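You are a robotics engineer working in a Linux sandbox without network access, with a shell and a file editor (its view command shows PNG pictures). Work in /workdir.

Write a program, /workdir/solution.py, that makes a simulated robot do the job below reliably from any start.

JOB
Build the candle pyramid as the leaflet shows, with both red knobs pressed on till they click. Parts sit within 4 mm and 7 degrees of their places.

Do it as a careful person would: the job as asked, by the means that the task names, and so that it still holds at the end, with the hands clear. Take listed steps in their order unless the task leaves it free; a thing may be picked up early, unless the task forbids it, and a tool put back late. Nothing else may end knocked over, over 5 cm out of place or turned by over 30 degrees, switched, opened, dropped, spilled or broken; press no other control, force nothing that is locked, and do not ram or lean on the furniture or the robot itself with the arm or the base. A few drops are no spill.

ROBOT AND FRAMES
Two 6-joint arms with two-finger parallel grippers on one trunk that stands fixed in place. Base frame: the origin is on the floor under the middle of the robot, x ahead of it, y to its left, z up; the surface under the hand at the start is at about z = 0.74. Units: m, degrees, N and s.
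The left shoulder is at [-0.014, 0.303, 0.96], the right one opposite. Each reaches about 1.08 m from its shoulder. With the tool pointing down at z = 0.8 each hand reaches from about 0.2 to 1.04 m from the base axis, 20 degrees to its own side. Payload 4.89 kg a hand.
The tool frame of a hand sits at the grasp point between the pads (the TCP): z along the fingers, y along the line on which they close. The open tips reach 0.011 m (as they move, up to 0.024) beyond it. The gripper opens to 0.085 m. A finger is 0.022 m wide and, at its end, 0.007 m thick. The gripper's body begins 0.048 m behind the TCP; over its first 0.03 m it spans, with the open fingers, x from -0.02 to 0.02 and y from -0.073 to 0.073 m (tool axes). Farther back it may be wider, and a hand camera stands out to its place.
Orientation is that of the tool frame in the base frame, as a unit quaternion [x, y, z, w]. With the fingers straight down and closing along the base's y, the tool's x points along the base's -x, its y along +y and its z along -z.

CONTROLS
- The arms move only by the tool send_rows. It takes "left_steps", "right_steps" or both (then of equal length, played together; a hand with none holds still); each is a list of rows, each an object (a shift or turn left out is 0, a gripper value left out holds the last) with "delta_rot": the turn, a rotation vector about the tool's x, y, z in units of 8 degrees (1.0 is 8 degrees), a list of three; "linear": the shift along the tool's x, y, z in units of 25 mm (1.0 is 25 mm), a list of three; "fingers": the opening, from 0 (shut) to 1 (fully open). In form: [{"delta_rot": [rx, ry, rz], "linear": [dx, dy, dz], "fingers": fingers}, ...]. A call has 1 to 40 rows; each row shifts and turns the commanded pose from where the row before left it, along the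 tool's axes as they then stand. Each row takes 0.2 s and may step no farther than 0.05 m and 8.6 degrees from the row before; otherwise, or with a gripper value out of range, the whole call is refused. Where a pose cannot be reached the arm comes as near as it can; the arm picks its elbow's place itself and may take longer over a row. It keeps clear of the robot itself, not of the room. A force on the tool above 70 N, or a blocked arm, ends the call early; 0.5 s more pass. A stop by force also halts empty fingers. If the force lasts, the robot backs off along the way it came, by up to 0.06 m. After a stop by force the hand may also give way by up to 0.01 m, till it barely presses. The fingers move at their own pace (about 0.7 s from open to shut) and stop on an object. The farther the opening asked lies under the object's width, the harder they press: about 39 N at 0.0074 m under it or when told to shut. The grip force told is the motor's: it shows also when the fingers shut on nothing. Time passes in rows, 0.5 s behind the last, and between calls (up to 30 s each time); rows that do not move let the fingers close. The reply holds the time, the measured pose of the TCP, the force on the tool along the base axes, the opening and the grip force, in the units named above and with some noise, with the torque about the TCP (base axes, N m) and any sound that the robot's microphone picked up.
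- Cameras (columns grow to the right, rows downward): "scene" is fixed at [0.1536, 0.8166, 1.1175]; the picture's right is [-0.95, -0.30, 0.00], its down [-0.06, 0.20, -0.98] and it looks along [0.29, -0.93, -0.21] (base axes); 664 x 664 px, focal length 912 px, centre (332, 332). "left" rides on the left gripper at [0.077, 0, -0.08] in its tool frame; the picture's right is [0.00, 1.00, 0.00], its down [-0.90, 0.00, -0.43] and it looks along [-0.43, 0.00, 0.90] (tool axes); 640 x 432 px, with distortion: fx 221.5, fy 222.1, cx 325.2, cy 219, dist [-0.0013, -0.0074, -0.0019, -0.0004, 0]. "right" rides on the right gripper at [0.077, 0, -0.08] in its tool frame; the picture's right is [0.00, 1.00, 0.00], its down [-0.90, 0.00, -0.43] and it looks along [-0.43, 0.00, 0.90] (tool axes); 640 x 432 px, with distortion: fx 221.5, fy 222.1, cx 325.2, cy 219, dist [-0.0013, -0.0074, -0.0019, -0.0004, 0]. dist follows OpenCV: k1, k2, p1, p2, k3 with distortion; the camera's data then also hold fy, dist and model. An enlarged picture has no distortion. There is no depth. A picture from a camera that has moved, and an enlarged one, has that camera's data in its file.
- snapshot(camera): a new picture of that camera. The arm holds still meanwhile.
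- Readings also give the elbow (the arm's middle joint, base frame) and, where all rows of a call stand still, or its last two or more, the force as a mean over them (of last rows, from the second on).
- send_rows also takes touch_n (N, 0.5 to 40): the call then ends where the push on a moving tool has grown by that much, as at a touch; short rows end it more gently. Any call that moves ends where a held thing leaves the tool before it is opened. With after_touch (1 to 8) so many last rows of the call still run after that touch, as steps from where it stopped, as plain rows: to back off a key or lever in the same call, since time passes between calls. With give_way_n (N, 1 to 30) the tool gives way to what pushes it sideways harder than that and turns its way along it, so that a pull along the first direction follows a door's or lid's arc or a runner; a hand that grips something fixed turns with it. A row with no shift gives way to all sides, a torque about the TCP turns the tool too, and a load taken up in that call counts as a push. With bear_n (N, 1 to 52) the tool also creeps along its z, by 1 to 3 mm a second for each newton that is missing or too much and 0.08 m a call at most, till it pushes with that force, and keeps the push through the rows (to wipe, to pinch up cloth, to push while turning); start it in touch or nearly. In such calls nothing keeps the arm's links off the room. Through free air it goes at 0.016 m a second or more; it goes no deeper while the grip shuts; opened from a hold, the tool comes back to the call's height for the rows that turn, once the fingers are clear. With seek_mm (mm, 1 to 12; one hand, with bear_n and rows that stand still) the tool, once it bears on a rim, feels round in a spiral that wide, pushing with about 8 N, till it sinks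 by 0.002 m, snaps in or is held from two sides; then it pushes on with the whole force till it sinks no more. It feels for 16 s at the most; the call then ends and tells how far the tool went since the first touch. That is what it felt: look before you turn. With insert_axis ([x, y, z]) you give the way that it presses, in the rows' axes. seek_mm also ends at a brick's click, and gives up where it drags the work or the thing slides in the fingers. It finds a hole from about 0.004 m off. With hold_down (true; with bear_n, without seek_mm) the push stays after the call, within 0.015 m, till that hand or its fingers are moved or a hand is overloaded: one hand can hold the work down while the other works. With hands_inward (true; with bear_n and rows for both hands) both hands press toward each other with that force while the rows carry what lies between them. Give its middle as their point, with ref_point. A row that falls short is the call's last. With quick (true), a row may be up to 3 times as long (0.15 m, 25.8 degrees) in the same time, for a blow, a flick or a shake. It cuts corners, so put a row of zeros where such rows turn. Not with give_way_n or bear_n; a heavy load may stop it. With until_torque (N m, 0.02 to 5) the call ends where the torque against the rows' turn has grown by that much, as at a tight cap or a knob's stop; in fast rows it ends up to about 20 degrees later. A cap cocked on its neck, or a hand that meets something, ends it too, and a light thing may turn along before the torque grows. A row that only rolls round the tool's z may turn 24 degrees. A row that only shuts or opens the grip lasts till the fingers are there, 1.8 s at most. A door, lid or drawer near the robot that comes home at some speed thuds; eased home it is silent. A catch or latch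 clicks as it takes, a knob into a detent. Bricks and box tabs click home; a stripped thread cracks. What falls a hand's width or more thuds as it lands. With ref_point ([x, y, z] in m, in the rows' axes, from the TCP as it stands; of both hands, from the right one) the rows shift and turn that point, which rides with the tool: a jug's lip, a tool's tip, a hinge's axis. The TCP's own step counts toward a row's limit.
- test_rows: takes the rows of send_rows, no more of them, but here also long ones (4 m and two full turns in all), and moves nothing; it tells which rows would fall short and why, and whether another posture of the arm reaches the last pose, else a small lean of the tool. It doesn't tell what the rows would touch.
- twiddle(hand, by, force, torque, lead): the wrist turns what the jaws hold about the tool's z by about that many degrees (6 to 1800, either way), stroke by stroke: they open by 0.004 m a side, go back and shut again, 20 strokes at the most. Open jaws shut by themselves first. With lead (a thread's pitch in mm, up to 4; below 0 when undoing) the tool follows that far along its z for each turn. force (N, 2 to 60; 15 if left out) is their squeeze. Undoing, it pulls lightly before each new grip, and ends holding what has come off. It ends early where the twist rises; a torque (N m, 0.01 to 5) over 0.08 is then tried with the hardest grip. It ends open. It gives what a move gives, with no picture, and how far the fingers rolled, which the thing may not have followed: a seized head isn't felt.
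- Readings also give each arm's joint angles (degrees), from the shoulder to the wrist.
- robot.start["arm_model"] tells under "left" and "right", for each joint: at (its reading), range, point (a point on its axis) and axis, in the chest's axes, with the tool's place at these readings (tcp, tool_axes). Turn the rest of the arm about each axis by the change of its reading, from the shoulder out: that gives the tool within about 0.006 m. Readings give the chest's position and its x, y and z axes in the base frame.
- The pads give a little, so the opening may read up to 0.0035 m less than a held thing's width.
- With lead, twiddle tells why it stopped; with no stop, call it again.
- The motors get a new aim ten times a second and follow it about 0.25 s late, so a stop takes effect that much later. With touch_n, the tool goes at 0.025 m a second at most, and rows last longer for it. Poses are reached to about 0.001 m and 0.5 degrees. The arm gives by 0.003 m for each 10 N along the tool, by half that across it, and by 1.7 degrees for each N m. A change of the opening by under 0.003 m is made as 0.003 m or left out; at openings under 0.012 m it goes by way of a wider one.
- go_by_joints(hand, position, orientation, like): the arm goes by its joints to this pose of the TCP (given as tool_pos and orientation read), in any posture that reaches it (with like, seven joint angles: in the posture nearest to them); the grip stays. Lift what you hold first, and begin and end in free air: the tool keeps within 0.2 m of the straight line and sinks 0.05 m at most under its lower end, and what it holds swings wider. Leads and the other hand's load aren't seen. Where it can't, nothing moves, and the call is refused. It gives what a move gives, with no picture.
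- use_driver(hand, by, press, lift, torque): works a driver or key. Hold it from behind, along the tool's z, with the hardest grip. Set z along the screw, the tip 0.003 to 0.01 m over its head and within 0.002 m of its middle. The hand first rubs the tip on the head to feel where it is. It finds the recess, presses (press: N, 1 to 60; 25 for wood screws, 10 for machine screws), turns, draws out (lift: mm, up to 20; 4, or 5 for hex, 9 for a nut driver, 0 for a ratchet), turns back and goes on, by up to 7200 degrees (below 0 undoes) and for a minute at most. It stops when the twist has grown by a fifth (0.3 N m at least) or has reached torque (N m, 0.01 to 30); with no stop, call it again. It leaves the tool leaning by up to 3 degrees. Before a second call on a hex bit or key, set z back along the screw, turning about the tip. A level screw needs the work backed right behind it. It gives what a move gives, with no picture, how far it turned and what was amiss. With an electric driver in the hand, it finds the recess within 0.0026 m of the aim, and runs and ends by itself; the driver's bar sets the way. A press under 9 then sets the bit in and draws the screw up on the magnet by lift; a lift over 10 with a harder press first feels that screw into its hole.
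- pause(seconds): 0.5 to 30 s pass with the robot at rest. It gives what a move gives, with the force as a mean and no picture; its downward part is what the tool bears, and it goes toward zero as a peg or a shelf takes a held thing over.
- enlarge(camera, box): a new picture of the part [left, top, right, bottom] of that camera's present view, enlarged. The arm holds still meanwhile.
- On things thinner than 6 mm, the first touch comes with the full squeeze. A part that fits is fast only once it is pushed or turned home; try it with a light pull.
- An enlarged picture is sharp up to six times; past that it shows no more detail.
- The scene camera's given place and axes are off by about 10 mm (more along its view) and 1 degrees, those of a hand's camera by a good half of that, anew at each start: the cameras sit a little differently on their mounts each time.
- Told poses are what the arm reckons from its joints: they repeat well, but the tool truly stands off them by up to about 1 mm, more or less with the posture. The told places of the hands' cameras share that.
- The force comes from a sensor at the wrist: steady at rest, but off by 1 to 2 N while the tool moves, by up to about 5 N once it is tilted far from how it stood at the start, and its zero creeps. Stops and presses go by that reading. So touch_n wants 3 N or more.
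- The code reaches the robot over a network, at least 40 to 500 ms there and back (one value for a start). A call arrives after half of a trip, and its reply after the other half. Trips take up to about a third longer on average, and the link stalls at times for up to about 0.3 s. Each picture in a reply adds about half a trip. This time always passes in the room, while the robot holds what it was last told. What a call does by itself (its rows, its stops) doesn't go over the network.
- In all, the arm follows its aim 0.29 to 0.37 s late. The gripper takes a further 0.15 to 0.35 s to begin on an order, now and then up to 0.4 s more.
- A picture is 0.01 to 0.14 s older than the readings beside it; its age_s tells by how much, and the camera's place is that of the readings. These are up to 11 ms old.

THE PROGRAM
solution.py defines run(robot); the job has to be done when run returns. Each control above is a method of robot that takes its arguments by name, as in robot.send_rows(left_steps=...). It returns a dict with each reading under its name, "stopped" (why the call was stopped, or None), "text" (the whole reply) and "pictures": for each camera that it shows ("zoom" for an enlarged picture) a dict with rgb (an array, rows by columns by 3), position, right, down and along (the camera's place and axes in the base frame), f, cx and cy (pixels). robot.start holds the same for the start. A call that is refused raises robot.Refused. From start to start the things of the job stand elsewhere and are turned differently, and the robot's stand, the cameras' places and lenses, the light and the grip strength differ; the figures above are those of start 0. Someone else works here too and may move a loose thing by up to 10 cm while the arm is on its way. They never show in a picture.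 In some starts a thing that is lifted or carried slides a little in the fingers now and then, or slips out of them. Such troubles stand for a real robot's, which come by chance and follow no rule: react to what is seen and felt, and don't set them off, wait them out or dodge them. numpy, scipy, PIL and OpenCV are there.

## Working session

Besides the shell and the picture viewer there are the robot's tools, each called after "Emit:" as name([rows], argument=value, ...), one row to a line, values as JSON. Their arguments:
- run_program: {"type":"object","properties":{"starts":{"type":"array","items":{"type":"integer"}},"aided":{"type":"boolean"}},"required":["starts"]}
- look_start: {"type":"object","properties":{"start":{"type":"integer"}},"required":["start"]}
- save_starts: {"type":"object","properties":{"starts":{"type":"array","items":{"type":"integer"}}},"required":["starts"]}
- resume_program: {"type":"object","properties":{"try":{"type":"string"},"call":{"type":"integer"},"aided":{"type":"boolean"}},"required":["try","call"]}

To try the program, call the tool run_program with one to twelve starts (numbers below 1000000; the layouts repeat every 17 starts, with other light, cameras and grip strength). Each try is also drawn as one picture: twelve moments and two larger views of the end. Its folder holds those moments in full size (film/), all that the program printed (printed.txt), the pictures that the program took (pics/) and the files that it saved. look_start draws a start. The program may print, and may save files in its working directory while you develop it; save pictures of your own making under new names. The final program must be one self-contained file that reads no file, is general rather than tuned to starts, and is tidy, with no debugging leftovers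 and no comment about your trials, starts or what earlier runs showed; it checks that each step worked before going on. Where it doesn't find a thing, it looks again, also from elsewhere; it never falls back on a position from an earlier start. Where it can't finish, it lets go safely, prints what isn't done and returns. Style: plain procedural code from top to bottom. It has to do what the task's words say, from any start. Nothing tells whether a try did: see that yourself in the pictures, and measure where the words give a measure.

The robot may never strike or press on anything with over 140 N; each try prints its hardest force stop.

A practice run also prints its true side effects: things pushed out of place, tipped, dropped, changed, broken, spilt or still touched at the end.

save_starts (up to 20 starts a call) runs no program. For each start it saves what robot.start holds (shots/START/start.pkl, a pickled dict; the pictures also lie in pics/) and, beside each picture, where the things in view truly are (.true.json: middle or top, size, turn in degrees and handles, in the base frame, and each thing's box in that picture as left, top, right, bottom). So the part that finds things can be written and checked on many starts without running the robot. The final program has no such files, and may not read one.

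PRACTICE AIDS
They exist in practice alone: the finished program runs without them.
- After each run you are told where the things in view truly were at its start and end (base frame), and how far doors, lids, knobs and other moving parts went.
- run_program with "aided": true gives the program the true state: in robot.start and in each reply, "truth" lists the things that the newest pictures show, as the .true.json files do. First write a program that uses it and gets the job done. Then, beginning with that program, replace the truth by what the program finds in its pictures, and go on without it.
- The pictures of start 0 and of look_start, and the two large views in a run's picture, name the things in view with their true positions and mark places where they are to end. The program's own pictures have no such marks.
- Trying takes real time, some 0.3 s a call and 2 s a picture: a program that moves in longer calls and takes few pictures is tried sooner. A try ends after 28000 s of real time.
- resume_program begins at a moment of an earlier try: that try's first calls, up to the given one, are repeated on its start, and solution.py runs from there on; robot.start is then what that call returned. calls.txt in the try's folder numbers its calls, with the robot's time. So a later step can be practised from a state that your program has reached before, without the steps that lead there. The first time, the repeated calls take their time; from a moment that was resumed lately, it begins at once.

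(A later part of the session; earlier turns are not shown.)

```bash
cd /workdir/dev; cat e_find.py
```

```text
# ---------------------------------------------------------------- finding things by their colours

CELL = 0.0025


def tints(image):
    """Log brightness, red over green, and green over blue."""
    r, g, b = cv2.split(np.log(image))
    return cv2.merge([(r + g + b) / 3, r - g, g - b])


def learn_table_colour(hand, views):
    """Takes the table's colour in this hand's camera from a ring round the base."""
    ring = carry(world['base'], np.vstack([circle(0, 0, -20, r, 60)[:, :3] for r in (112, 120, 128)]) * MM)
    seen = [sample(tints(view['image']), project(view, ring)[None])[0, in_sight(view, ring)] for view in views]
    table_colour[hand] = np.median(np.vstack(seen), 0)
    for view in views:
        view.pop('colours', None)


def colours(view):
    """For each pixel how much it is of each of the colours, and last whether the gripper leaves it free."""
    if 'colours' not in view:
        light, red, yellow = cv2.split(tints(view['image']) - table_colour[view['hand']])

        def over(value, low, high):
            return np.clip((value - low) / (high - low), 0, 1)
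        free = np.uint8(view['near'] > 1)
        if 'leaflet' in world:
            sheet = carry(world['leaflet'], SKIN['leaflet'])
            sheet = project(view, sheet[carry(inv(view['camera']), sheet)[:, 2] > 0.02]) / 4
            if len(sheet):
                cv2.fillConvexPoly(free, cv2.convexHull(np.int32(sheet)), 0)
        free = cv2.erode(free, np.ones((3, 3), np.uint8))
        free = cv2.resize(free, None, fx=4, fy=4)[:light.shape[0], :light.shape[1]]
        layers = [over(red - yellow, 0.2, 0.5) * over(red, 0.25, 0.45),
                  over(red, -0.15, -0.35) * over(yellow, -0.2, -0.05),
                  over(red, 0.08, 0.15) * over(yellow, 0.08, 0.17) * over(red - yellow, 0.3, 0.15),
                  over(red + yellow, -0.04, -0.12) * over(red, -0.25, -0.15) * over(light, -0.75, -0.45),
                  over(light, -0.6, -1.0) * over(abs(red + 0.08), 0.3, 0.2) * over(yellow, 0.05, -0.05),
                  over(yellow, 0.04, 0.1) * over(red, 0.15, 0.1) * over(red, -0.1, -0.02) * over(yellow, 0.45, 0.35),
                  over(yellow - red, 0.3, 0.5) * over(red, -0.15, -0.05),
                  over(abs(red), 0.07, 0.04) * over(abs(yellow), 0.08, 0.05) * over(abs(light), 0.9, 0.6), np.ones_like(red)]
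        view['colours'] = cv2.merge([np.float32(layer * free) for layer in layers])
    return view['colours']


def atlas(views, centre, half):
    """A square of the table, on which level slices through the views are drawn as they are needed."""
    return dict(views=views, corner=np.subtract(centre[:2], half), size=int(2 * half / CELL), slices={})


def level_slice(chart, z):
    """The colours that the views show, on average, at each point of the chart at this height."""
    level = round(z / 0.004)
    if level not in chart['slices']:
        total = np.zeros((chart['size'], chart['size'], 9), np.float32)
        for view in chart['views']:
            back = inv(view['camera'])
            lens = np.array([[view['f'], 0, view['centre'][0]], [0, view['f'], view['centre'][1]], [0, 0, 1]])
            plane = lens @ np.column_stack([back[:3, 1] * CELL, back[:3, 0] * CELL, carry(back, [*chart['corner'], level * 0.004])])
            steps = np.arange(chart['size'])
            depth = np.float32(plane[2, 2] + plane[2, 0] * steps + plane[2, 1] * steps[:, None])
            seen = cv2.warpPerspective(colours(view), plane, total.shape[:2], flags=cv2.INTER_LINEAR | cv2.WARP_INVERSE_MAP)
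            total += seen * (depth > 0.05)[..., None]
        chart['slices'][level] = np.uint8(255 * total[..., :8] / (total[..., 8:] + 0.1 * len(chart['views']))).transpose(2, 0, 1).copy()
    return chart['slices'][level]


def marks(points, colour, weight):
    """Points (mm) of a pattern that should have a colour, or with a weight below zero should not."""
    return [(*point[:3], colour, weight / len(points)) for point in points]


def match(chart, pattern, attitudes, allowed=None, count=1):
    """The best places for a pattern of marks in any of the attitudes, as (score, pose), best first."""
    pattern, size = np.array(pattern), chart['size']
    best, which = np.zeros((size, size), np.float32), np.zeros((size, size), int)
    for k, attitude in enumerate(attitudes):
        score = np.zeros((size, size), np.float32)
        for point, (colour, weight) in zip(carry(attitude, pattern[:, :3] * MM), pattern[:, 3:]):
            i, j = np.round(point[:2] / CELL).astype(int)
            layer = level_slice(chart, max(point[2], TABLE))[int(colour), max(i, 0):size + min(i, 0), max(j, 0):size + min(j, 0)]
            score[max(-i, 0):size - max(i, 0), max(-j, 0):size - max(j, 0)] += np.float32(weight / 255) * layer
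        if allowed is not None:
            score *= allowed[k]
        which[score > best] = k
        best = np.maximum(best, score)
    found = []
    for _ in range(count):
        i, j = np.unravel_index(best.argmax(), best.shape)
        found.append((float(best[i, j]), shifted(attitudes[which[i, j]], [*(chart['corner'] + CELL * np.array([i, j])), 0])))
        cv2.circle(best, (int(j), int(i)), 8, 0, -1)
    return found


def covered(chart, things, margin=0.0):
    """The cells of the chart that lie under these things."""
    mask = np.zeros((chart['size'], chart['size']), np.uint8)
    for thing in things:
        cells = (carry(thing['pose'], SKIN[thing['kind']])[:, :2] - chart['corner']) / CELL
        cv2.fillConvexPoly(mask, cv2.convexHull(np.int32(cells[:, ::-1] + 0.5)), 1)
    return cv2.dilate(mask, disc(margin)) > 0


def disc(radius):
    return cv2.getStructuringElement(cv2.MORPH_ELLIPSE, (2 * round(radius / CELL) + 1,) * 2)


def brightness(views, pose, holes, z):
    """How bright the views are where a thing at this pose has its holes."""
    points = carry(pose, np.array([(x + dx, y + dy, z) for x, y in holes for dx, dy, _ in regular(4, 1.5, 0)]) * MM)
    seen = np.vstack([sample(view['image'], project(view, points)[None])[0, in_sight(view, points)] for view in views])
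    return seen.mean() if len(seen) else np.inf


def find_base(views):
    """The base's pose as these views show it, or None."""
    chart = atlas(views, [0.6, 0], 0.6)
    rim = regular(8, 82, 0, 22.5)
    rough = marks(rim + regular(4, 62, 0, 90), ORANGE, 1) + marks(regular(16, 118, -20), ORANGE, -1)
    score, pose = match(chart, rough, [frame(BASE * Z)])[0]
    if score < 0.25:
        return None
    cups = [(x + dx, y + dy, 1) for x, y in CUPS for dx, dy, _ in regular(4, 11, 0)]
    pattern = marks(cups, BRASS, 1) + marks([(0, 72, 0), (0, -72, 0), (82, 0, 0), (-82, 0, 0)], ORANGE, 0.3)
    score, pose = match(atlas(views, pose[:3, 3], 0.12), pattern, [frame(BASE * Z, turn(Z, a)) for a in range(0, 90, 3)])[0]
    off = heading(pose[:3, 0]) - heading(world.get('base', pose)[:3, 0])
    starts = [spun(pose, wrap(off, 90) - off)] if built('turntable') else [spun(pose, wrap(off + a, 180) - off) for a in (0, 90)]
    fits = [fit(dict(kind='base', pose=start), views, (3, 3, 3, 0.3, 0.3, 1.5)) for start in starts]
    pose, share = min(fits, key=lambda result: brightness(views, result[0], POSTS, 0))
    log('  find base', score, share, pose[:3, 3], heading(pose[:3, 0]))
    return pose if share > 0.3 else None


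def find_furnishings(views):
    """Finds the leaflet and the two peg boards."""
    middle, up, across = world['base'][:3, 3], unit(LEAFLET[3] - LEAFLET[0]), np.linspace(-190, 190, 7)
    rim = [y * Y + 10 * up for y in across] + [y * Y + h * up for y in (-195, 195) for h in (50, 90, 130)]
    beside = [(-14, y, 0) for y in across] + [y * Y + h * up for y in (-228, 228) for h in (10, 50, 90)]
    attitudes = [frame(TABLE * Z, turn(Z, heading(middle) + a)) for a in range(-90, 90, 3)]
    score, pose = match(atlas(views, middle, 0.55), marks(rim, WHITE, 1) + marks(beside, WHITE, -1), attitudes)[0]
    log('leaflet', score)
    if score > 0.5:
        world['leaflet'] = fit(dict(kind='leaflet', pose=pose), views, (4, 4, 0, 0, 1, 1.5))[0]
    for view in views:
        view.pop('colours', None)
    chart = atlas(views, middle, 0.55)
    for kind, (a, b) in PLATE.items():
        pattern = marks(lines(rectangle(a - 8, b - 8, 0), 6), PALE, 1) + marks(lines(rectangle(a + 10, b + 10, -10), 6), PALE, -1)
        score, pose = match(chart, pattern, [frame(BOARD * Z, turn(Z, a)) for a in range(0, 180, 3)])[0]
        pose, share = fit(dict(kind=kind, pose=pose), views, (3, 3, 0, 0, 0, 1.5))
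        log(kind, score, share)
        if score > 0.3 and share > 0.4:
            world[kind] = pose


def spine(*heights):
    return [z * Z for z in heights]


def rings(radius, *heights):
    return [point for z in heights for point in regular(4 if radius < 30 else 12, radius, z, 45)]


COUNT = {'turntable': 1, 'beam': 1, 'candle': 4, 'knob': 2, 'wheel': 1, 'spindle': 1, 'pillar': 2, 'tree': 1, 'snowman': 1}
SUNK = {'turntable': 10, 'candle': 11, 'pillar': 10, 'spindle': 11, 'tree': 7, 'snowman': 7}
FIGURES = ('tree', 'snowman')
PERIOD = {'turntable': 180, 'beam': 180, 'wheel': 36}
RESTS = {'tree': [(99, 15), (60, 20)], 'snowman': [(99, 15), (60, 20)], 'candle': [(90, 10)], 'pillar': [(90, 5)],
         'spindle': [(90, 3)], 'turntable': [(13, 45)], 'beam': [(0, 4)], 'knob': [(0, 360)], 'wheel': [(0, 360)]}
PATTERN = {
    'turntable': marks(rings(42, 19), WHITE, 0.7) + marks(spine(25, 32), ORANGE, 0.3) + marks(rings(62, 19), WHITE, -0.7),
    'beam': marks([(x, y, 9) for x in (-80, -50, -20, 20, 50, 80) for y in (-7, 7)], GREEN, 1)
    + marks([(x, y, 6) for x in (-70, 0, 70) for y in (-22, 22)] + [(-95, 0, 6), (95, 0, 6)], GREEN, -1),
    'wheel': marks(rings(6, 20, 28, 36), ORANGE, 0.7) + marks(rings(60, 10), PALE, 0.3) + marks(rings(32, 15) + spine(70, 80, 90), ORANGE, -0.7),
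    'candle': marks(rings(3, 16, 30, 42, 54), RED, 1) + marks(rings(16, 20, 45), RED, -0.7),
    'knob': marks(rings(7, 6, 14), RED, 1) + marks(rings(20, 9), RED, -0.5) + marks(spine(44, 52), RED, -0.7),
    'pillar': marks(rings(5, 20, 45, 65, 85, 105), ORANGE, 1) + marks(rings(19, 30, 70, 100), ORANGE, -1),
    'spindle': marks(spine(*range(16, 140, 12)), ORANGE, 1) + marks(rings(10, 30, 70, 110), ORANGE, -1),
    'tree': marks(rings(7, 17) + rings(4, 31) + spine(38, 44), GREEN, 0.75) + marks(spine(4, 8), ORANGE, 0.25)
    + marks(rings(21, 18) + rings(15, 44) + spine(-4, 2, 64), GREEN, -0.5),
    'snowman': marks(rings(6, 17) + spine(24, 37), WHITE, 0.6) + marks(spine(47, 50), BLACK, 0.25) + marks(spine(3, 5), ORANGE, 0.15)
    + marks(rings(21, 18) + rings(17, 38) + spine(-4, 50, 62), WHITE, -0.7)}


def resting(kind, slant, ground):
    """A part's pose when its axis is so far off the vertical, its middle over the origin and its lowest point on the ground."""
    pose = frame(axes=turn(Y, slant)) @ frame(-middle_of(kind))
    return raised(pose, ground - carry(pose, SKIN[kind])[:, 2].min())


def attitudes_of(kind):
    """The ways in which a part usually stands or lies, each with the height of the ground."""
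    found = [(frame((BOARD - SUNK[kind] * MM) * Z), BOARD)] if kind in SUNK else []
    for ground, (slant, step) in itertools.product((TABLE, BOARD), RESTS[kind]):
        pose = resting(kind, slant, ground)
        found += [(frame(axes=turn(Z, a)) @ pose, ground) for a in range(0, 360, step)]
    return found


def middle_of(kind):
    return SKIN[kind][:, 2].max() / 2 * Z


def sway(kind, slack):
    """The turn about its middle that moves a part's ends by one and a half times the slack (mm)."""
    return np.degrees(1.5 * slack * MM / np.linalg.norm(SKIN[kind] - middle_of(kind), axis=1).max())


def loose_part(kind, pose):
    """A record of a part; its floor is the height under which it is hidden in a hole."""
    return dict(kind=kind, pose=pose, floor=(pose[2, 3] + SUNK[kind] * MM) * (tilt(pose) < 8) if kind in SUNK else 0)


def slabs():
    return [dict(kind=kind, pose=world[kind]) for kind in ('base', *PLATE) if kind in world]


def table_top(chart):
    """The cells of the chart that are on the table: the outline round all bare wood that adjoins the slabs."""
    wood = cv2.morphologyEx(np.uint8(level_slice(chart, TABLE)[BARE] > 150), cv2.MORPH_OPEN, disc(0.008))
    labels = cv2.connectedComponents(wood | covered(chart, slabs(), 0.025))[1]
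    cells = np.argwhere(np.isin(labels, labels[covered(chart, slabs())]))
    return cv2.dilate(cv2.fillConvexPoly(0 * wood, cv2.convexHull(np.int32(cells[:, ::-1])), 1), disc(0.01)) > 0


def find_loose(chart, kind, count):
    """Up to so many parts of a kind, at places that no known part takes up."""
    taken = [part for part in parts if not part.get('hand') and ('seat' not in part or kind in ('wheel', 'pillar', 'spindle'))]
    free, high = table_top(chart) & ~covered(chart, taken, 0.005), covered(chart, slabs())
    if kind in ('wheel', 'pillar', 'spindle'):
        free &= ~covered(chart, slabs()[:1])
    trust = free * 0.6 ** sum(covered(chart, [part]) for part in mistaken if part['kind'] == kind)
    masks = {TABLE: trust * ~high, BOARD: trust * cv2.dilate(np.uint8(high), disc(0.005))}
    attitudes, grounds = zip(*attitudes_of(kind))
    found = match(chart, PATTERN[kind], attitudes, [masks[ground] for ground in grounds], count)
    log('  found', kind, [(round(score, 2), carry(pose, middle_of(kind)).round(3).tolist(), round(tilt(pose))) for score, pose in found])
    return [loose_part(kind, pose) for score, pose in found if score > 0.25]


def find_cloth(chart):
    """Points all through the room that a green cloth may take up."""
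    green = np.uint8(level_slice(chart, TABLE + 0.008)[GREEN] > 130) & ~covered(chart, parts, 0.003)
    region = cv2.dilate(cv2.morphologyEx(green, cv2.MORPH_OPEN, disc(0.018)), disc(0.025)) & ~covered(chart, parts, 0.003)
    points = []
    for z in np.arange(TABLE + 0.004, 0.88, 0.008):
        layers = level_slice(chart, z).astype(int)
        cells = 2 * np.argwhere((region & (layers[GREEN] > 60) & (layers[GREEN] + layers[WHITE] > 170))[::2, ::2])
        points.append(np.column_stack([chart['corner'] + CELL * cells, np.full(len(cells), z)]))
    return np.vstack(points)


def refit(part, views, slack):
    """A part's pose from views of it, and the share of its outline found; it may be some slack (mm) off."""
    kind, lean, spin = part['kind'], sway(part['kind'], slack), 4 * (part['kind'] in PERIOD)

    def fitted(start):
        thing = dict(part, pose=start)
        free = fit(thing, views, (slack, slack, slack, lean, lean, spin), start @ frame(middle_of(kind)))
        level = fit(thing, views, (slack, slack, 0.7, 1, 1, spin)) if tilt(start) < 8 else free
        return level if level[1] > free[1] - 0.08 else free
    starts = [spun(part['pose'], a) for a in ((0, 9, 18, -9) if kind == 'wheel' else (0,))]
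    if kind == 'turntable' and 'seat' not in part:
        pose = fitted(part['pose'])[0]
        starts = [min((spun(pose, a) for a in range(-90, 90, 2)), key=lambda p: brightness(views, p, NICHES, 19))]
    return max(map(fitted, starts), key=lambda result: result[1])


def find_near(part, views):
    """Searches close views for a part in any attitude; gives a new record of it and the share of its outline found."""
    kind, step = part['kind'], min(15, int(2 * sway(part['kind'], 4)))
    chart = atlas(views, carry(part['pose'], middle_of(kind)), np.linalg.norm(SKIN[kind] - middle_of(kind), axis=1).max() + 0.035)
    groups = [[pose for pose, _ in attitudes_of(kind) if (tilt(pose) < 1) == upright] for upright in (True, False)]
    for slant in range(0, 45 if kind in PERIOD else 181, step):
        poses = [resting(kind, slant, TABLE + height) for height in np.arange(0.002, 0.06, 0.008)]
        groups.append([frame(axes=turn(Z, a)) @ pose for pose in poses for a in range(0, 360, step)])
    found = [match(chart, PATTERN[kind], group)[0] for group in groups if group]
    poses = [pose for score, pose in found if score > max(0.15, 0.75 * max(result[0] for result in found))]
    if kind in ('candle', 'pillar'):
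        poses += [pose @ frame(2 * middle_of(kind), turn(X, 180)) for pose in poses if tilt(pose) > 45]
    fits = [refit(loose_part(kind, pose), views, 3) for pose in poses]
    log('   near', round(max(r[0] for r in found), 2), sorted([(round(float(s), 2), round(tilt(p))) for p, s in fits])[::-1][:5])
    pose, share = max(fits, key=lambda result: result[1], default=(part['pose'], 0))
    return loose_part(kind, pose), share


def find_all(views):
    """Takes stock of the furnishings and of all parts that are not yet built in."""
    find_furnishings(views)
    chart = atlas(views, world['base'][:3, 3], 0.55)
    for kind, count in COUNT.items():
        for part in find_loose(chart, kind, count - sum(part['kind'] == kind for part in parts)):
            if tilt(part['pose']) < 8:
                part['pose'] = refit(part, views, 2.5)[0]
            parts.append(part)
    world['cloth'] = find_cloth(chart)
    bare = (level_slice(chart, TABLE)[BARE] > 100) & table_top(chart)
    bare = cv2.morphologyEx(np.uint8(bare | covered(chart, slabs() + parts, 0.02)), cv2.MORPH_CLOSE, disc(0.01))
    world['table'] = chart['corner'] + 4 * CELL * np.argwhere(cv2.erode(bare, disc(0.045), borderValue=0)[::4, ::4])
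```

```bash
cd /workdir/dev; cat f_plan.py g_start.py
```

```text
# ---------------------------------------------------------------- routes and grasps

# For each kind: where along its axis it is gripped (from, best, to), its width there, how far the finger tips
# pass that point, and the height on the part under which the tips must not go (all mm).
GRIP = {'tree': (15, 17, 19, 26, 8, 6), 'snowman': (16, 18, 20, 25, 8, 6), 'candle': (35, 45, 53, 14, 12, 20),
        'pillar': (89, 98, 106, 18, 12, 20), 'spindle': (100, 118, 132, 8, 15, 30), 'turntable': (25, 30, 35, 22, 8, 20.5),
        'wheel': (27, 32, 36, 18, 7.5, 23), 'knob': (10, 11, 12, 24, 7, 3), 'beam': (6, 6, 9, 24, 4, 1.5)}


def obstacles(without=None, cloth=False):
    things = [dict(kind=kind, pose=world[kind]) for kind in ('base', 'leaflet', *PLATE) if kind in world]
    things += [part for part in parts if part is not without and not part.get('hand')]
    points = [carry(thing['pose'], SKIN[thing['kind']]) for thing in things]
    return cKDTree(np.vstack(points + [world['cloth']] * cloth))


def laden_balls(hand, width):
    """The gripper, and what it holds, as balls in the tool frame."""
    balls, part = hand_balls(round(width, 3)), held(hand)
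    if part:
        points = carry(part['grip'], SKIN[part['kind']][::7])
        balls = np.vstack([balls, np.column_stack([points, np.full(len(points), MM)])])
    return balls


def gaps(hand, pose, balls, tree):
    """How far each of the balls, and of the arm's lower links, is from the table and the things on it."""
    links = posture(hand, pose)[2]
    centres, radii = np.vstack([carry(pose, balls[:, :3]), links[:, :3]]), np.r_[balls[:, 3], links[:, 3]]
    distance = np.minimum(centres[:, 2] - TABLE, radii + 0.02)
    for group, bound in ((radii < 0.012, 0.032), (radii >= 0.012, 0.08)):
        distance[group] = np.minimum(distance[group], tree.query(centres[group], distance_upper_bound=bound)[0])
    return distance - radii


def ways(hand, start, goal):
    """Ways from start to goal as corner poses: the direct one, then up, across and down. A load is kept low."""
    yield [start, goal]
    path, swerves = (goal - start)[:3, 3] * [1, 1, 0], (0, 0.07, -0.07, 0.15, -0.15)
    aside = np.cross(Z, unit(path)) if np.linalg.norm(path) > 0.05 else toward(heading(start[:3, 3] - shoulder[hand]))
    options = itertools.product((0, 0.02, 0.04, 0.07, 0.1, 0.14, 0.19), swerves, swerves)
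    for rise, first, last in sorted(options, key=lambda way: way[0] + (0.2 if held(hand) else 0.8) * (abs(way[1]) + abs(way[2]))):
        a, b = (within_reach(hand, raised(pose, max(start[2, 3], goal[2, 3]) + rise - pose[2, 3])) for pose in (start, goal))
        leg = route(hand, a, b, 0.02)
        bends = [within_reach(hand, shifted(leg[k], swerve * aside)) for k, swerve in ((len(leg) // 8, first), (-1 - len(leg) // 8, last)) if swerve]
        if all(reachable(hand, bend, -0.003) for bend in bends):
            yield [start, a, *bends, b, goal]


def fly(robot, hand, goal, width=None):
    """Goes to a pose by the mildest way that is clear of everything."""
    tree, balls = obstacles(cloth=True), laden_balls(hand, max(reading[hand]['width'], width or 0))
    ends, narrow = min(gaps(hand, pose, balls, tree).min() for pose in (command[hand], goal)), []
    for corners in ways(hand, command[hand], goal):
        level, gap = corners[1:-1] or corners, np.inf
        for pose in itertools.chain(level, *(route(hand, a, b, 0.012) for a, b in zip(level, level[1:]))):
            gap = min(gap, gaps(hand, pose, balls, tree).min())
            if gap < 0.002:
                break
        poses = [pose for a, b in zip(corners, corners[1:]) if not np.allclose(a, b, atol=1e-5) for pose in route(hand, a, b) + [b]] or [goal]
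        if gap < (min(0.014, ends - 0.001) if len(corners) == 2 and ends > 0.007 else 0.014):
            narrow += [(gap, poses)] * bool(gap > 0.002)
        elif passable(robot, hand, poses):
            break
    else:
        poses = next((way for _, way in sorted(narrow, key=lambda way: -way[0]) if passable(robot, hand, way)), None)
    if poses is None:
        raise Trouble(f'the {hand} hand has no clear way')
    if held(hand) and len(corners) > 2: log('   carry', [np.round(c[:3, 3], 2).tolist() for c in corners])
    send(robot, hand, poses, width=width)


def parking(hand):
    swing = np.clip(heading(world['base'][:3, 3] - shoulder[hand]) - 65 * SIDE[hand], -55, 30)
    return frame([*(shoulder[hand] + 0.42 * toward(swing))[:2], 1.06], pointing(swing))


def park(robot, hand):
    if apart(command[hand], parking(hand)) > 0.03:
        fly(robot, hand, parking(hand))


def make_room(robot, hand):
    """Parks the other arm."""
    park(robot, other(hand))


def opening(kind):
    return (GRIP[kind][3] + 12) * MM


def plain_grip(kind, slant):
    """A part's pose in the tool, when the tool is so many degrees off its axis (above zero, with the camera high)."""
    _, place, _, width, bite, lowest = GRIP[kind]
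    axes = turn(Y, 180 - slant)
    corner = place - bite * abs(axes[2, 2]) - 11 * abs(axes[0, 2])
    return frame((finger_reach(width * MM) - bite * MM) * Z, axes) @ frame(-(place + max(0, lowest - corner)) * MM * Z)


def firmness(kind, grip):
    """How far (mm) inside the pads' edges they touch the part."""
    low, _, high, width, _, _ = GRIP[kind]
    x, _, z = carry(grip, np.linspace(low, high, 15)[:, None] * MM * Z).T / MM
    return np.minimum(11 - abs(x), finger_reach(width * MM) / MM - z).max()


def risk(hand, pose, kind, rise, tree, cloth):
    """A rating of the way straight down to a pose with the fingers a little open; infinite where it cannot be gone."""
    if not (reachable(hand, pose) and reachable(hand, raised(pose, rise), 0.002)):
        return np.inf
    balls = hand_balls(round(opening(kind), 3))
    (_, pitch, _, roll), stretch, links = posture(hand, pose)
    needed = np.where(np.r_[balls[:, 3], links[:, 3]] > 0.0045, 0.005, 0.0007)
    total = 25 * max(0, stretch - 0.77) + 0.01 * max(0, abs(roll) - 130)
    for height in np.arange(0, rise, 0.012):
        gap = gaps(hand, raised(pose, height), balls, tree) - needed
        if gap.min() < 0:
            return np.inf
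        total += 0.03 * (np.maximum(0, 1 - gap / 0.01) ** 2).sum()
    if cloth.n:
        total += 0.05 * (cloth.query(carry(pose, balls[:, :3]), distance_upper_bound=0.045)[0] < balls[:, 3] + 0.004).sum()
    return total


def rise_for(kind, pose, tool):
    """How far the tool has to rise for the finger tips to be well over a part."""
    tips = carry(tool, hand_balls(round(opening(kind), 3))[:, :3])[:, 2].min()
    return max(0.03, carry(pose, SKIN[kind])[:, 2].max() + 0.012 - tips)


def turns_for(kind):
    """The turns about its own axis with which a part may go into its seat."""
    return np.arange(0, 360, PERIOD.get(kind, 15))


def placing_risk(hand, kind, grip, seat, depth, spare, tree, cloth):
    tool = seat @ inv(grip)
    return risk(hand, raised(tool, spare), kind, max(rise_for(kind, seat, tool), depth + 0.015), tree, cloth)


def choose_turn(part, seat, depth):
    """The turn with which the held part is best put into its seat."""
    hand, kind, tree, cloth = part['hand'], part['kind'], obstacles(), cKDTree(world['cloth'])

    def cost(turned):
        rating = placing_risk(hand, kind, part['grip'], spun(seat, turned), depth, 0.001, tree, cloth)
        if rating == np.inf:
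            rating = 5 + placing_risk(hand, kind, part['grip'], spun(seat, turned), depth, 0.005, tree, cloth)
        return rating + 0.002 * posture_change(hand, spun(seat, turned) @ inv(part['grip']))
    least, turned = min((cost(turned), turned) for turned in part['turned'] + turns_for(kind))
    if least == np.inf:
        raise Trouble(f'the {kind} cannot be put in as it lies in the fingers')
    return turned


def choose_grasp(part, seat, depth, limit=np.inf, hands=HANDS):
    """The best way to take a part so that it can be put straight into a seat: hand, grip, and both tool poses."""
    kind, pose, best = part['kind'], part['pose'], dict(cost=limit)
    tree, cloth = obstacles(part), cKDTree(world['cloth'])
    tips = hand_balls(GRIP[kind][3] * MM)
    tips = np.vstack([balls[balls[:, 2] > 0.012] for balls in (tips, hand_balls(round(opening(kind), 3)))])
    if tilt(pose) < 30:
        spins = np.arange(0, 360, 180 if kind == 'beam' else 15)
    else:
        spins = heading(pose[2, :3]) + np.array([0, 12, -12, 25, -25, 180, 192, 168, 205, 155])
    effort = {a: 0.00035 * ((tilt(pose) - a) ** 2 + (tilt(seat) - a) ** 2) + 0.004 * a for a in np.arange(0, 100, 7.5)}
    slants = [sign * a for a in sorted(effort, key=effort.get) for sign in ((-1, 1) if a else (1,)) if abs(tilt(seat) - a) < 70]
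    for slant, hand in itertools.product(slants, hands):
        rough = effort[abs(slant)] + 0.3 * (apart(command[hand], parking(hand)) < 0.03)
        places = {}
        for spin in spins:
            tool = spun(pose, spin) @ inv(plain_grip(kind, slant))
            if rough > best['cost'] or tool[2, 2] > -0.4 or not reachable(hand, tool):
                continue
            for _ in range(5):
                tool = raised(tool, max(0, 0.0013 - gaps(hand, tool, tips, tree).min()))
            grip, rise = inv(tool) @ pose, rise_for(kind, pose, tool)
            firm = firmness(kind, grip)
            cost = rough + 0.25 * max(0, 6.5 - firm) ** 2 + 0.002 * posture_change(hand, tool)
            cost += sum(0.7 for tried in failed if tried[:2] == (kind, hand) and (tried[2] * tool)[:3, :3].sum() > 2.7)
            if firm > 2 and cost < best['cost']:
                cost += risk(hand, tool, kind, rise, tree, cloth)
            if firm <= 2 or cost >= best['cost']:
                continue
            for turned in turns_for(kind) - spin * (kind not in PERIOD):
                key = (round(turned + spin) % 360, *np.round(grip[:3, 3], 3))
                if key not in places:
                    places[key] = placing_risk(hand, kind, grip, spun(seat, turned), depth, 0.003 if kind in FIGURES else 0.001, tree, cloth)
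                if cost + places[key] < best['cost']:
                    best = dict(cost=cost + places[key], hand=hand, grip=grip, pick=tool, rise=rise, turned=turned, slant=slant, firm=firm)
    return best if 'hand' in best else None


def resting_places(part):
    """Poses in which a part can be laid down on a clear spot of the table, nearest to the base first."""
    kind, things = part['kind'], obstacles(part, cloth=True).data
    room = cKDTree(things[:, :2]).query(world['table'])[0] - np.linalg.norm(SKIN[kind] - middle_of(kind), axis=1).max()
    spots = sorted(world['table'][room > 0.025], key=lambda spot: np.linalg.norm(spot - world['base'][:2, 3]))
    chosen = []
    for spot in spots:
        if len(chosen) < 5 and all(np.linalg.norm(spot - earlier) > 0.07 for earlier in chosen):
            chosen.append(spot)
    attitude = resting(kind, RESTS[kind][0][0], TABLE)
    return [frame([*spot, 0], turn(Z, a)) @ attitude for spot in chosen for a in range(0, 360, 30)]


def choose_relay(part, seat, depth, limit):
    """A pose on the table from which a part is much easier to put into its seat, and the way to lay it there."""
    best = None, None
    for rest in resting_places(part):
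        kept, part['pose'] = part['pose'], rest
        onward = choose_grasp(part, seat, depth, min(limit, 3))
        part['pose'] = kept
        plan = onward and choose_grasp(part, rest, 0, limit - onward['cost'])
        if plan:
            best, limit = (rest, plan), plan['cost'] + onward['cost'] - 0.3
            if plan['cost'] < 1.3:
                break
    return best


def posture_change(hand, pose):
    return abs(posture(hand, pose)[0] - posture(hand, command[hand])[0])[1:].sum()


# ---------------------------------------------------------------- getting the lie of the table

def wake(robot):
    note(robot.start)
    for store in (parts, failed, mistaken, world):
        store.clear()
    world.update(cloth=np.zeros((0, 3)), calibrated=[])
    for hand in HANDS:
        command[hand], mount[hand] = reading[hand]['pose'], CAMERA
        picture = robot.start['pictures'][hand]
        lens[hand] = dict(f=picture['f'], centre=np.array([picture['cx'], picture['cy']]), size=np.array(picture['rgb'].shape[1::-1]))
        table_colour[hand] = np.float32([4.93, 0.10, 0.14])
        shoulder[hand] = np.add(robot.start['chest position'], robot.start['arm_model'][hand]['point'][0])


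def seek_base(robot):
    """Looks for the base from where the hands are, and then from high over each side of the table."""
    for swing, hand in itertools.product((None, 0, 25, -25), HANDS):
        if swing is not None:
            yaw = SIDE[hand] * swing
            fly(robot, hand, frame(shoulder[hand] + 0.4 * toward(yaw) + 0.15 * Z, pointing(yaw, 20)))
        pose = find_base([look(robot, hand)])
        if pose is not None:
            return spun(pose, 180 * (pose[:3, 1] @ pose[:3, 3] < 0))
        if swing is not None:
            fly(robot, hand, frame(shoulder[hand] + 0.4 * X + 0.15 * Z, pointing(0)))
    raise Trouble('the base was not found')


def round_base(robot, hand, sides):
    """Goes to these sides of the base in turn, and gives an enlarged view of it and of what is built from each."""
    middle, things = world['base'][:3, 3], [slabs()[0], *built()]
    points = np.vstack([carry(thing['pose'], SKIN[thing['kind']][::20]) for thing in things])
    yaw = heading(middle - shoulder[hand]) - 9 * SIDE[hand]
    for roll, lean, distance in sides:
        poses = [aimed(middle, distance + extra, pointing(yaw, lean + more, roll))
                 for more in (0, 10, 20, 30, 40) for extra in (0, 0.04, 0.08, 0.12)]
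        poses = [pose for pose in poses if reachable(hand, pose, 0.01) and pose[2, 3] > max(0.925, points[:, 2].max() + 0.05)]
        if poses:
            fly(robot, hand, poses[0])
            yield look(robot, hand, points, margin=0.03)


def calibrate(robot, hand):
    """Looks at the base from several sides and works out how the camera really sits on the hand."""
    seen, sides = [], ((0, 25, 0.34), (-80, 0, 0.27), (-150, 0, 0.30), (0, -15, 0.24), (80, 0, 0.27), (150, 10, 0.30))
    for view in round_base(robot, hand, sides):
        pose = find_base([view])
        if pose is not None:
            world['base'] = fit(dict(kind='base', pose=pose), [view], (1, 1, 2, 0.7, 0.7, 0.3))[0]
            seen.append((view['tool'], inv(view['camera']) @ world['base']))
            learn_table_colour(hand, [view])
    level = frame([*world['base'][:2, 3], BASE], turn(Z, heading(world['base'][:3, 0])))

    def misfit(x):
        base = nudged(level, np.r_[x[6:9], 0, 0, x[9]])
        errors = [inv(base) @ tool @ nudged(CAMERA, x[:6]) @ local for tool, local in seen]
        errors = [np.r_[e[:3, 3] / 0.00015, Rotation.from_matrix(e[:3, :3]).as_rotvec(degrees=True) / [0.12, 0.12, 0.06]] for e in errors]
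        return np.r_[np.ravel(errors), x[:3] / 0.007, x[3:6] / 0.01, x[8] / 0.0005]
    result = least_squares(misfit, np.zeros(10), loss='soft_l1', f_scale=2, x_scale='jac')
    log('mount', hand, len(seen), result.x[:3] / MM, np.degrees(result.x[3:6]), world['base'][:3, 3], heading(world['base'][:3, 0]), np.sqrt(np.mean(result.fun ** 2)))
    if len(seen) < 3 or np.sqrt(np.mean(result.fun ** 2)) > 3.5:
        raise Trouble(f'the views of the {hand} camera do not agree on where the base is')
    mount[hand], world['base'] = nudged(CAMERA, result.x[:6]), nudged(level, np.r_[result.x[6:9], 0, 0, result.x[9]])
    world['calibrated'].append(hand)


def overview(robot, hand, attempt):
    """Whole pictures from above this hand's side of the base, from other places at each attempt."""
    middle, views = world['base'][:3, 3], []
    for angle, far, lean in ((0, 0.06, 0), (30, 0.28, 12), (80, 0.32, 4), (125, 0.26, -8)):
        spot = middle + far * toward(heading(-middle) + SIDE[hand] * angle) + min(attempt, 1) * 0.07 * toward(137 * attempt)
        yaw = heading(spot - shoulder[hand]) - 10 * SIDE[hand]
        poses = [frame([*(spot - pull * toward(yaw))[:2], 1.05], pointing(yaw, lean + 100 * pull)) for pull in (0, 0.04, 0.08, 0.12, 0.16)]
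        poses = [pose for pose in poses if reachable(hand, pose, 0.01)]
        if poses:
            fly(robot, hand, poses[0])
            views.append(look(robot, hand))
    return views


def survey(robot, attempt):
    """Finds the base and makes sure of the cameras; gives views of the whole table."""
    views = []
    if len(world['calibrated']) < 2:
        world['base'] = seek_base(robot)
    for hand in ('right', 'left'):
        make_room(robot, hand)
        if hand not in world['calibrated']:
            calibrate(robot, hand)
        seen = overview(robot, hand, attempt)
        log('overview', hand, [v['n'] for v in seen])
        views += seen
    pose = find_base(views)
    if pose is None:
        raise Trouble('the base was not found')
    if apart(pose, world['base']) > 0.002 or angle_between(pose[:3, 0], world['base'][:3, 0]) > 1:
        move_base(frame([*pose[:2, 3], BASE], turn(Z, heading(pose[:3, 0]))))
    for hand in HANDS:
        learn_table_colour(hand, [view for view in views if view['hand'] == hand])
    return views
```

```bash
cd /workdir/dev; cat h_work.py i_hands.py
```

```text
# ---------------------------------------------------------------- measuring from close by

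def look_round(robot, hand, near, thing, focus, margin=0.012):
    """Two enlarged pictures of these points of a thing, from either side of a tool pose."""
    tree, balls = obstacles(cloth=True), laden_balls(hand, reading[hand]['width'])
    across = unit(near[:3, 1] * [1, 1, 0])
    ahead, views = np.cross(Z, across), []
    for side in (1, -1):
        best = -1, None
        for forth, aside, up in itertools.product((0, 0.05, -0.05, 0.11, -0.11), (0.04, 0.015), (0, 0.04, 0.09)):
            shift = forth * ahead + side * aside * across + up * Z
            tool = within_reach(hand, shifted(near, shift))
            steepness = 90 - angle_between((tool @ CAMERA)[:3, 3] - focus.mean(0), Z)
            rating = min(steepness, 45) / 60 + 4 * aside - 1.5 * np.linalg.norm(shift)
            if rating + 1 > best[0] and reachable(hand, tool, -0.003) and gaps(hand, tool, balls, tree).min() > 0.008:
                best = max(best, (rating + foreseen(hand, tool, focus, thing), tool), key=lambda option: option[0])
        if best[1] is not None:
            fly(robot, hand, best[1])
            views.append(look(robot, hand, focus, thing, margin))
    return views


def lookout(hand, part):
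    """A tool pose from which the camera has a part before it, with the fingers above all that stands near."""
    middle = carry(part['pose'], middle_of(part['kind']))
    tops = [carry(thing['pose'], SKIN[thing['kind']])[:, 2].max() for thing in parts if apart(thing['pose'], part['pose']) < 0.15]
    yaw, height = heading(middle - shoulder[hand]) - 9 * SIDE[hand], max(tops + [middle[2]]) + 0.045
    poses = [frame([*(middle - (0.03 + 0.003 * lean) * toward(yaw))[:2], height], pointing(yaw, lean)) for lean in (0, 15, 30, -15, 45)]
    return next((pose for pose in poses if reachable(hand, pose, 0.005)), within_reach(hand, poses[2]))


def bare_points(part, low=-1.0):
    """Some points of a part's surface that are not down in a hole, from a height along its axis upward."""
    points = carry(part['pose'], SKIN[part['kind']][SKIN[part['kind']][:, 2] > low][::5])
    return points[points[:, 2] > part.get('floor', 0)]


def inspect(robot, hand, near, part, slack):
    """Looks at a part from two sides, and round about if it has moved, and updates its pose; tells whether it is there."""
    views = look_round(robot, hand, near, part, bare_points(part), 0.008 + 2 * slack * MM)
    pose, share = refit(part, views, slack)
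    found = dict(pose=pose)
    log('  inspect', part['kind'], [v['n'] for v in views], 'share', share, 'moved', (pose - part['pose'])[:3, 3] / MM, 'at', pose[:3, 3], 'tilt', tilt(pose))
    if share < 0.55:
        views = look_round(robot, hand, raised(near, 0.03), part, bare_points(part), 0.045)
        found, share = max((found, share), find_near(part, views), key=lambda result: result[1])
        log('  again', part['kind'], [v['n'] for v in views], 'share', share, 'moved', (found['pose'] - part['pose'])[:3, 3] / MM, 'tilt', tilt(found['pose']))
    if share > 0.4:
        part.update(found)
    return share > 0.4


def measure_base(robot, hand, near, spot):
    base = dict(kind='base', pose=world['base'])
    points = carry(base['pose'], outline('base', 1000 * Z)[:, :3] * MM)
    views = look_round(robot, hand, near, base, points[np.linalg.norm(points - spot, axis=1) < (0.11 if apart(frame(spot), base['pose']) < 0.03 else 0.07)])
    pose, share = fit(base, views, (2, 2, 1, 0.15, 0.15, 1))
    log('  base', [v['n'] for v in views], 'share', share, 'moved', (pose - base['pose'])[:3, 3] / MM, heading(pose[:3, 0]) - heading(base['pose'][:3, 0]), tilt(pose))
    if share < 0.5:
        raise Trouble('the base is not where it was')
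    move_base(pose)


def measure_top(robot, hand, near, rod):
    """The middle of the upper end of a pillar or the spindle."""
    top = 2 * middle_of(rod['kind'])
    views = look_round(robot, hand, near, rod, bare_points(rod, top[2] - 0.045))
    lean = 2 if rod['kind'] == 'spindle' else 0.7
    pose, share = fit(rod, views, (0.5, 0.5, 0.7, lean, lean, 0))
    log('  top', rod['kind'], [v['n'] for v in views], 'share', share, 'moved', (carry(pose, top) - carry(rod['pose'], top)) / MM, 'tilt', tilt(pose))
    if share < 0.3:
        raise Trouble(f"the {rod['kind']} is not where it was")
    rod['pose'] = pose
    return carry(pose, top)


def measure_grip(robot, hand, part):
    """Looks how the part lies in the fingers."""
    kind = part['kind']
    views = [look(robot, hand, carry(part['pose'], SKIN[kind]), part)]
    anchor = spun(part['pose'], heading(part['grip'][1, :3]) - 90) @ frame(GRIP[kind][1] * MM * Z)
    spin = 1 if kind in ('turntable', 'wheel') else 0.1 if kind == 'beam' else 0
    pose, share = fit(part, views, (0.4, 0.4, 0.7, 0.5, 1, 2 * spin), anchor)
    for slack in ((3, 0.4, 4, 2.5, 6, 7 * spin), (5, 0.5, 9, 3, 14, 12 * spin)):
        loose = fit(part, views, slack, anchor)
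        log('   grip', views[0]['n'], share, loose[1])
        if loose[1] > share + 0.04:
            pose, share = loose
        if share > 0.6:
            break
    log('  grip', views[0]['n'], 'share', share, 'shift', (inv(anchor) @ pose @ inv(part['pose']) @ anchor)[:3, 3] / MM, 'foot', (pose - part['pose'])[:3, 3] / MM, 'turn', Rotation.from_matrix((inv(anchor) @ pose @ inv(part['pose']) @ anchor)[:3, :3]).as_rotvec(degrees=True))
    if share > 0.35:
        part.update(pose=pose, grip=inv(reading[hand]['pose']) @ pose)
    return share > 0.35


# ---------------------------------------------------------------- taking and placing

def seize(robot, part, plan):
    """Comes down round a part and shuts the fingers on it."""
    hand, kind = plan['hand'], part['kind']
    fly(robot, hand, raised(plan['pick'], plan['rise']), width=opening(kind))
    touched = go(robot, hand, plan['pick'], step=0.005, rest=1, touch_n=6)
    short = (reading[hand]['pose'] - plan['pick'])[2, 3]
    if touched: log('  down', touched, (reading[hand]['pose'] - plan['pick'])[:3, 3] / MM, reading[hand]['force'])
    if short < 0.003:
        settle(robot, hand, raised(plan['pick'], short + 0.0005 if touched else 0))
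        offset = carry(inv(reading[hand]['pose']), plan['pick'][:3, 3]) * [1, 0, 1]
        width = set_fingers(robot, hand, 0)
        log('  shut', width / MM, reading[hand]['force'], (reading[hand]['pose'] - plan['pick'])[:3, 3] / MM)
        if abs(width - GRIP[kind][3] * MM) < 0.003:
            part.update(hand=hand, grip=shifted(plan['grip'], offset), turned=plan['turned'], floor=0, came_from=part['pose'], tries=0)
            return
        set_fingers(robot, hand, opening(kind))
    raise Trouble(f'the fingers did not get round the {kind}')


def lower(robot, part, seat, depth):
    """Brings the held part down toward a seat so deep, till it touches; tells how far short of it it ended."""
    hand, goal = part['hand'], seat @ inv(part['grip'])
    go(robot, hand, raised(goal, max(depth + 0.003, (command[hand] - goal)[2, 3])), step=0.02)
    settle(robot, hand, raised(goal, depth + 0.003))
    idle = reading[hand]['force'][2]
    touched = go(robot, hand, raised(goal, -0.003), step=0.002, rest=2, touch_n=7)
    log('  lower', (part['pose'] - seat)[:3, 3] / MM, reading[hand]['force'], touched, heard())
    unload(robot, hand, idle)
    return (part['pose'] - seat)[2, 3]


def unload(robot, hand, idle):
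    """Draws the tool up slowly till it no longer presses; idle is what the force read in free air."""
    for _ in range(5):
        push = reading[hand]['force'][2] - idle
        if push < 2.5:
            break
        go(robot, hand, raised(command[hand], push * 0.0003), step=0.002, rest=2)


def press(robot, hand, way, force):
    """Pushes down a little at a time, till the tool has gone this far, bears with this force or something clicks."""
    idle, end = reading[hand]['force'][2], reading[hand]['pose'][2, 3] - way
    for _ in range(24):
        push = reading[hand]['force'][2] - idle
        if push > force or reading[hand]['pose'][2, 3] + push * 0.0001 < end or clicked():
            break
        go(robot, hand, raised(command[hand], -0.002), step=0.001, rest=2, touch_n=25)
    log('   pressed', push, (reading[hand]['pose'][2, 3] - end) / MM, reading[hand]['force'][:2], sounds)
    unload(robot, hand, idle)


def clicked():
    return any('snap' in sound or 'click' in sound for sound in sounds)


def insert(robot, part, seat, depth):
    """Puts the held part into a seat, feeling round for the hole if it lands on the rim; tells whether it went in."""
    hand, kind = part['hand'], part['kind']
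    across = unit(command[hand][:3, 1] * [1, 1, 0])
    ahead = np.cross(Z, across)
    sounds.clear()
    for forth, aside in ((0, 0), (1.3, 0), (-1.3, 0), (0, 1.3), (0, -1.3), (2.6, 0), (-2.6, 0)):
        aim = shifted(seat, (forth * ahead + aside * across) * MM)
        short = lower(robot, part, aim, depth)
        if kind in TIGHT and 0.0022 < short < depth - 0.0015:
            press(robot, hand, short, 28)
            short = (part['pose'] - aim)[2, 3]
        if short < max(depth - 0.003, 0.003):
            return True
        go(robot, hand, raised(command[hand], 0.006), step=0.002)
        measure_grip(robot, hand, part)
    return False


def let_go(robot, part):
    """Opens the fingers and draws them up clear of the part."""
    hand, kind = part.pop('hand'), part['kind']
    set_fingers(robot, hand, opening(kind))
    go(robot, hand, within_reach(hand, raised(command[hand], rise_for(kind, part['pose'], command[hand]))), step=0.01)


def set_down(robot, part, rest):
    """Puts the held part down outside the pyramid."""
    hand, kind = part['hand'], part['kind']
    depth = SUNK[kind] * MM if kind in SUNK and tilt(rest) < 8 else 0
    fly(robot, hand, within_reach(hand, raised(rest @ inv(part['grip']), depth + 0.025)))
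    measure_grip(robot, hand, part)
    if not insert(robot, part, rest, depth):
        lower(robot, part, rest, depth)
    let_go(robot, part)
    part.update(loose_part(kind, part['pose']))


def put_back(robot, part):
    """Puts the held part back where it came from, or else on a clear spot of the table."""
    tree, cloth = obstacles(), cKDTree(world['cloth'])
    rests = [part['came_from']] + [spun(rest, a) for rest in resting_places(part) for a in range(0, 360, 30)]
    rests = (rest for rest in rests if placing_risk(part['hand'], part['kind'], part['grip'], rest, 0, 0.005, tree, cloth) < np.inf)
    set_down(robot, part, next(rests, part['came_from']))


def push_home(robot, hand, part):
    """Presses on the top of a seated part with the shut finger tips."""
    top, tree, balls = carry(part['pose'], (TIGHT[part['kind']] * MM + 0.008) * Z), obstacles(part), hand_balls(0.0)
    yaw = heading(top - shoulder[hand])
    poses = [frame(top, pointing(yaw, lean, roll)) @ frame(-finger_reach(0) * Z) for lean in (0, 10, 20, 30) for roll in range(-150, 151, 30)]
    poses = [pose for pose in poses if reachable(hand, pose) and gaps(hand, raised(pose, -0.016), balls, tree).min() > 0.002]
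    if not poses:
        raise Trouble(f"there is no room to press the {part['kind']} home")
    above = min(poses, key=lambda pose: posture_change(hand, pose) + 10 * angle_between(pose[:3, 2], -Z))
    set_fingers(robot, hand, 0)
    fly(robot, hand, raised(above, 0.02))
    settle(robot, hand, above)
    sounds.clear()
    go(robot, hand, raised(above, -0.012), step=0.002, rest=1, touch_n=5)
    log('   tips', (reading[hand]['pose'] - above)[:3, 3] / MM, sounds)
    press(robot, hand, 0.012, 52 if part['kind'] == 'knob' else 42)
    part.update(pressed=part['pressed'] + 1, clicked=part['clicked'] or clicked())
    go(robot, hand, raised(above, 0.02), step=0.01)
    set_fingers(robot, hand, 0.06)


def retreat(robot, hand):
    """Draws a hand straight up out of the work."""
    command[hand] = reading[hand]['pose']
    if not held(hand) and reading[hand]['width'] > 0.003 and reading[hand]['squeeze'] > 8:
        set_fingers(robot, hand, reading[hand]['width'] + 0.012)
    if command[hand][2, 3] < 0.98:
        go(robot, hand, within_reach(hand, raised(command[hand], 0.98 - command[hand][2, 3])), step=0.005, touch_n=20)
    if not held(hand) and abs(reading[hand]['width'] - 0.06) > 0.01:
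        set_fingers(robot, hand, 0.06)
```

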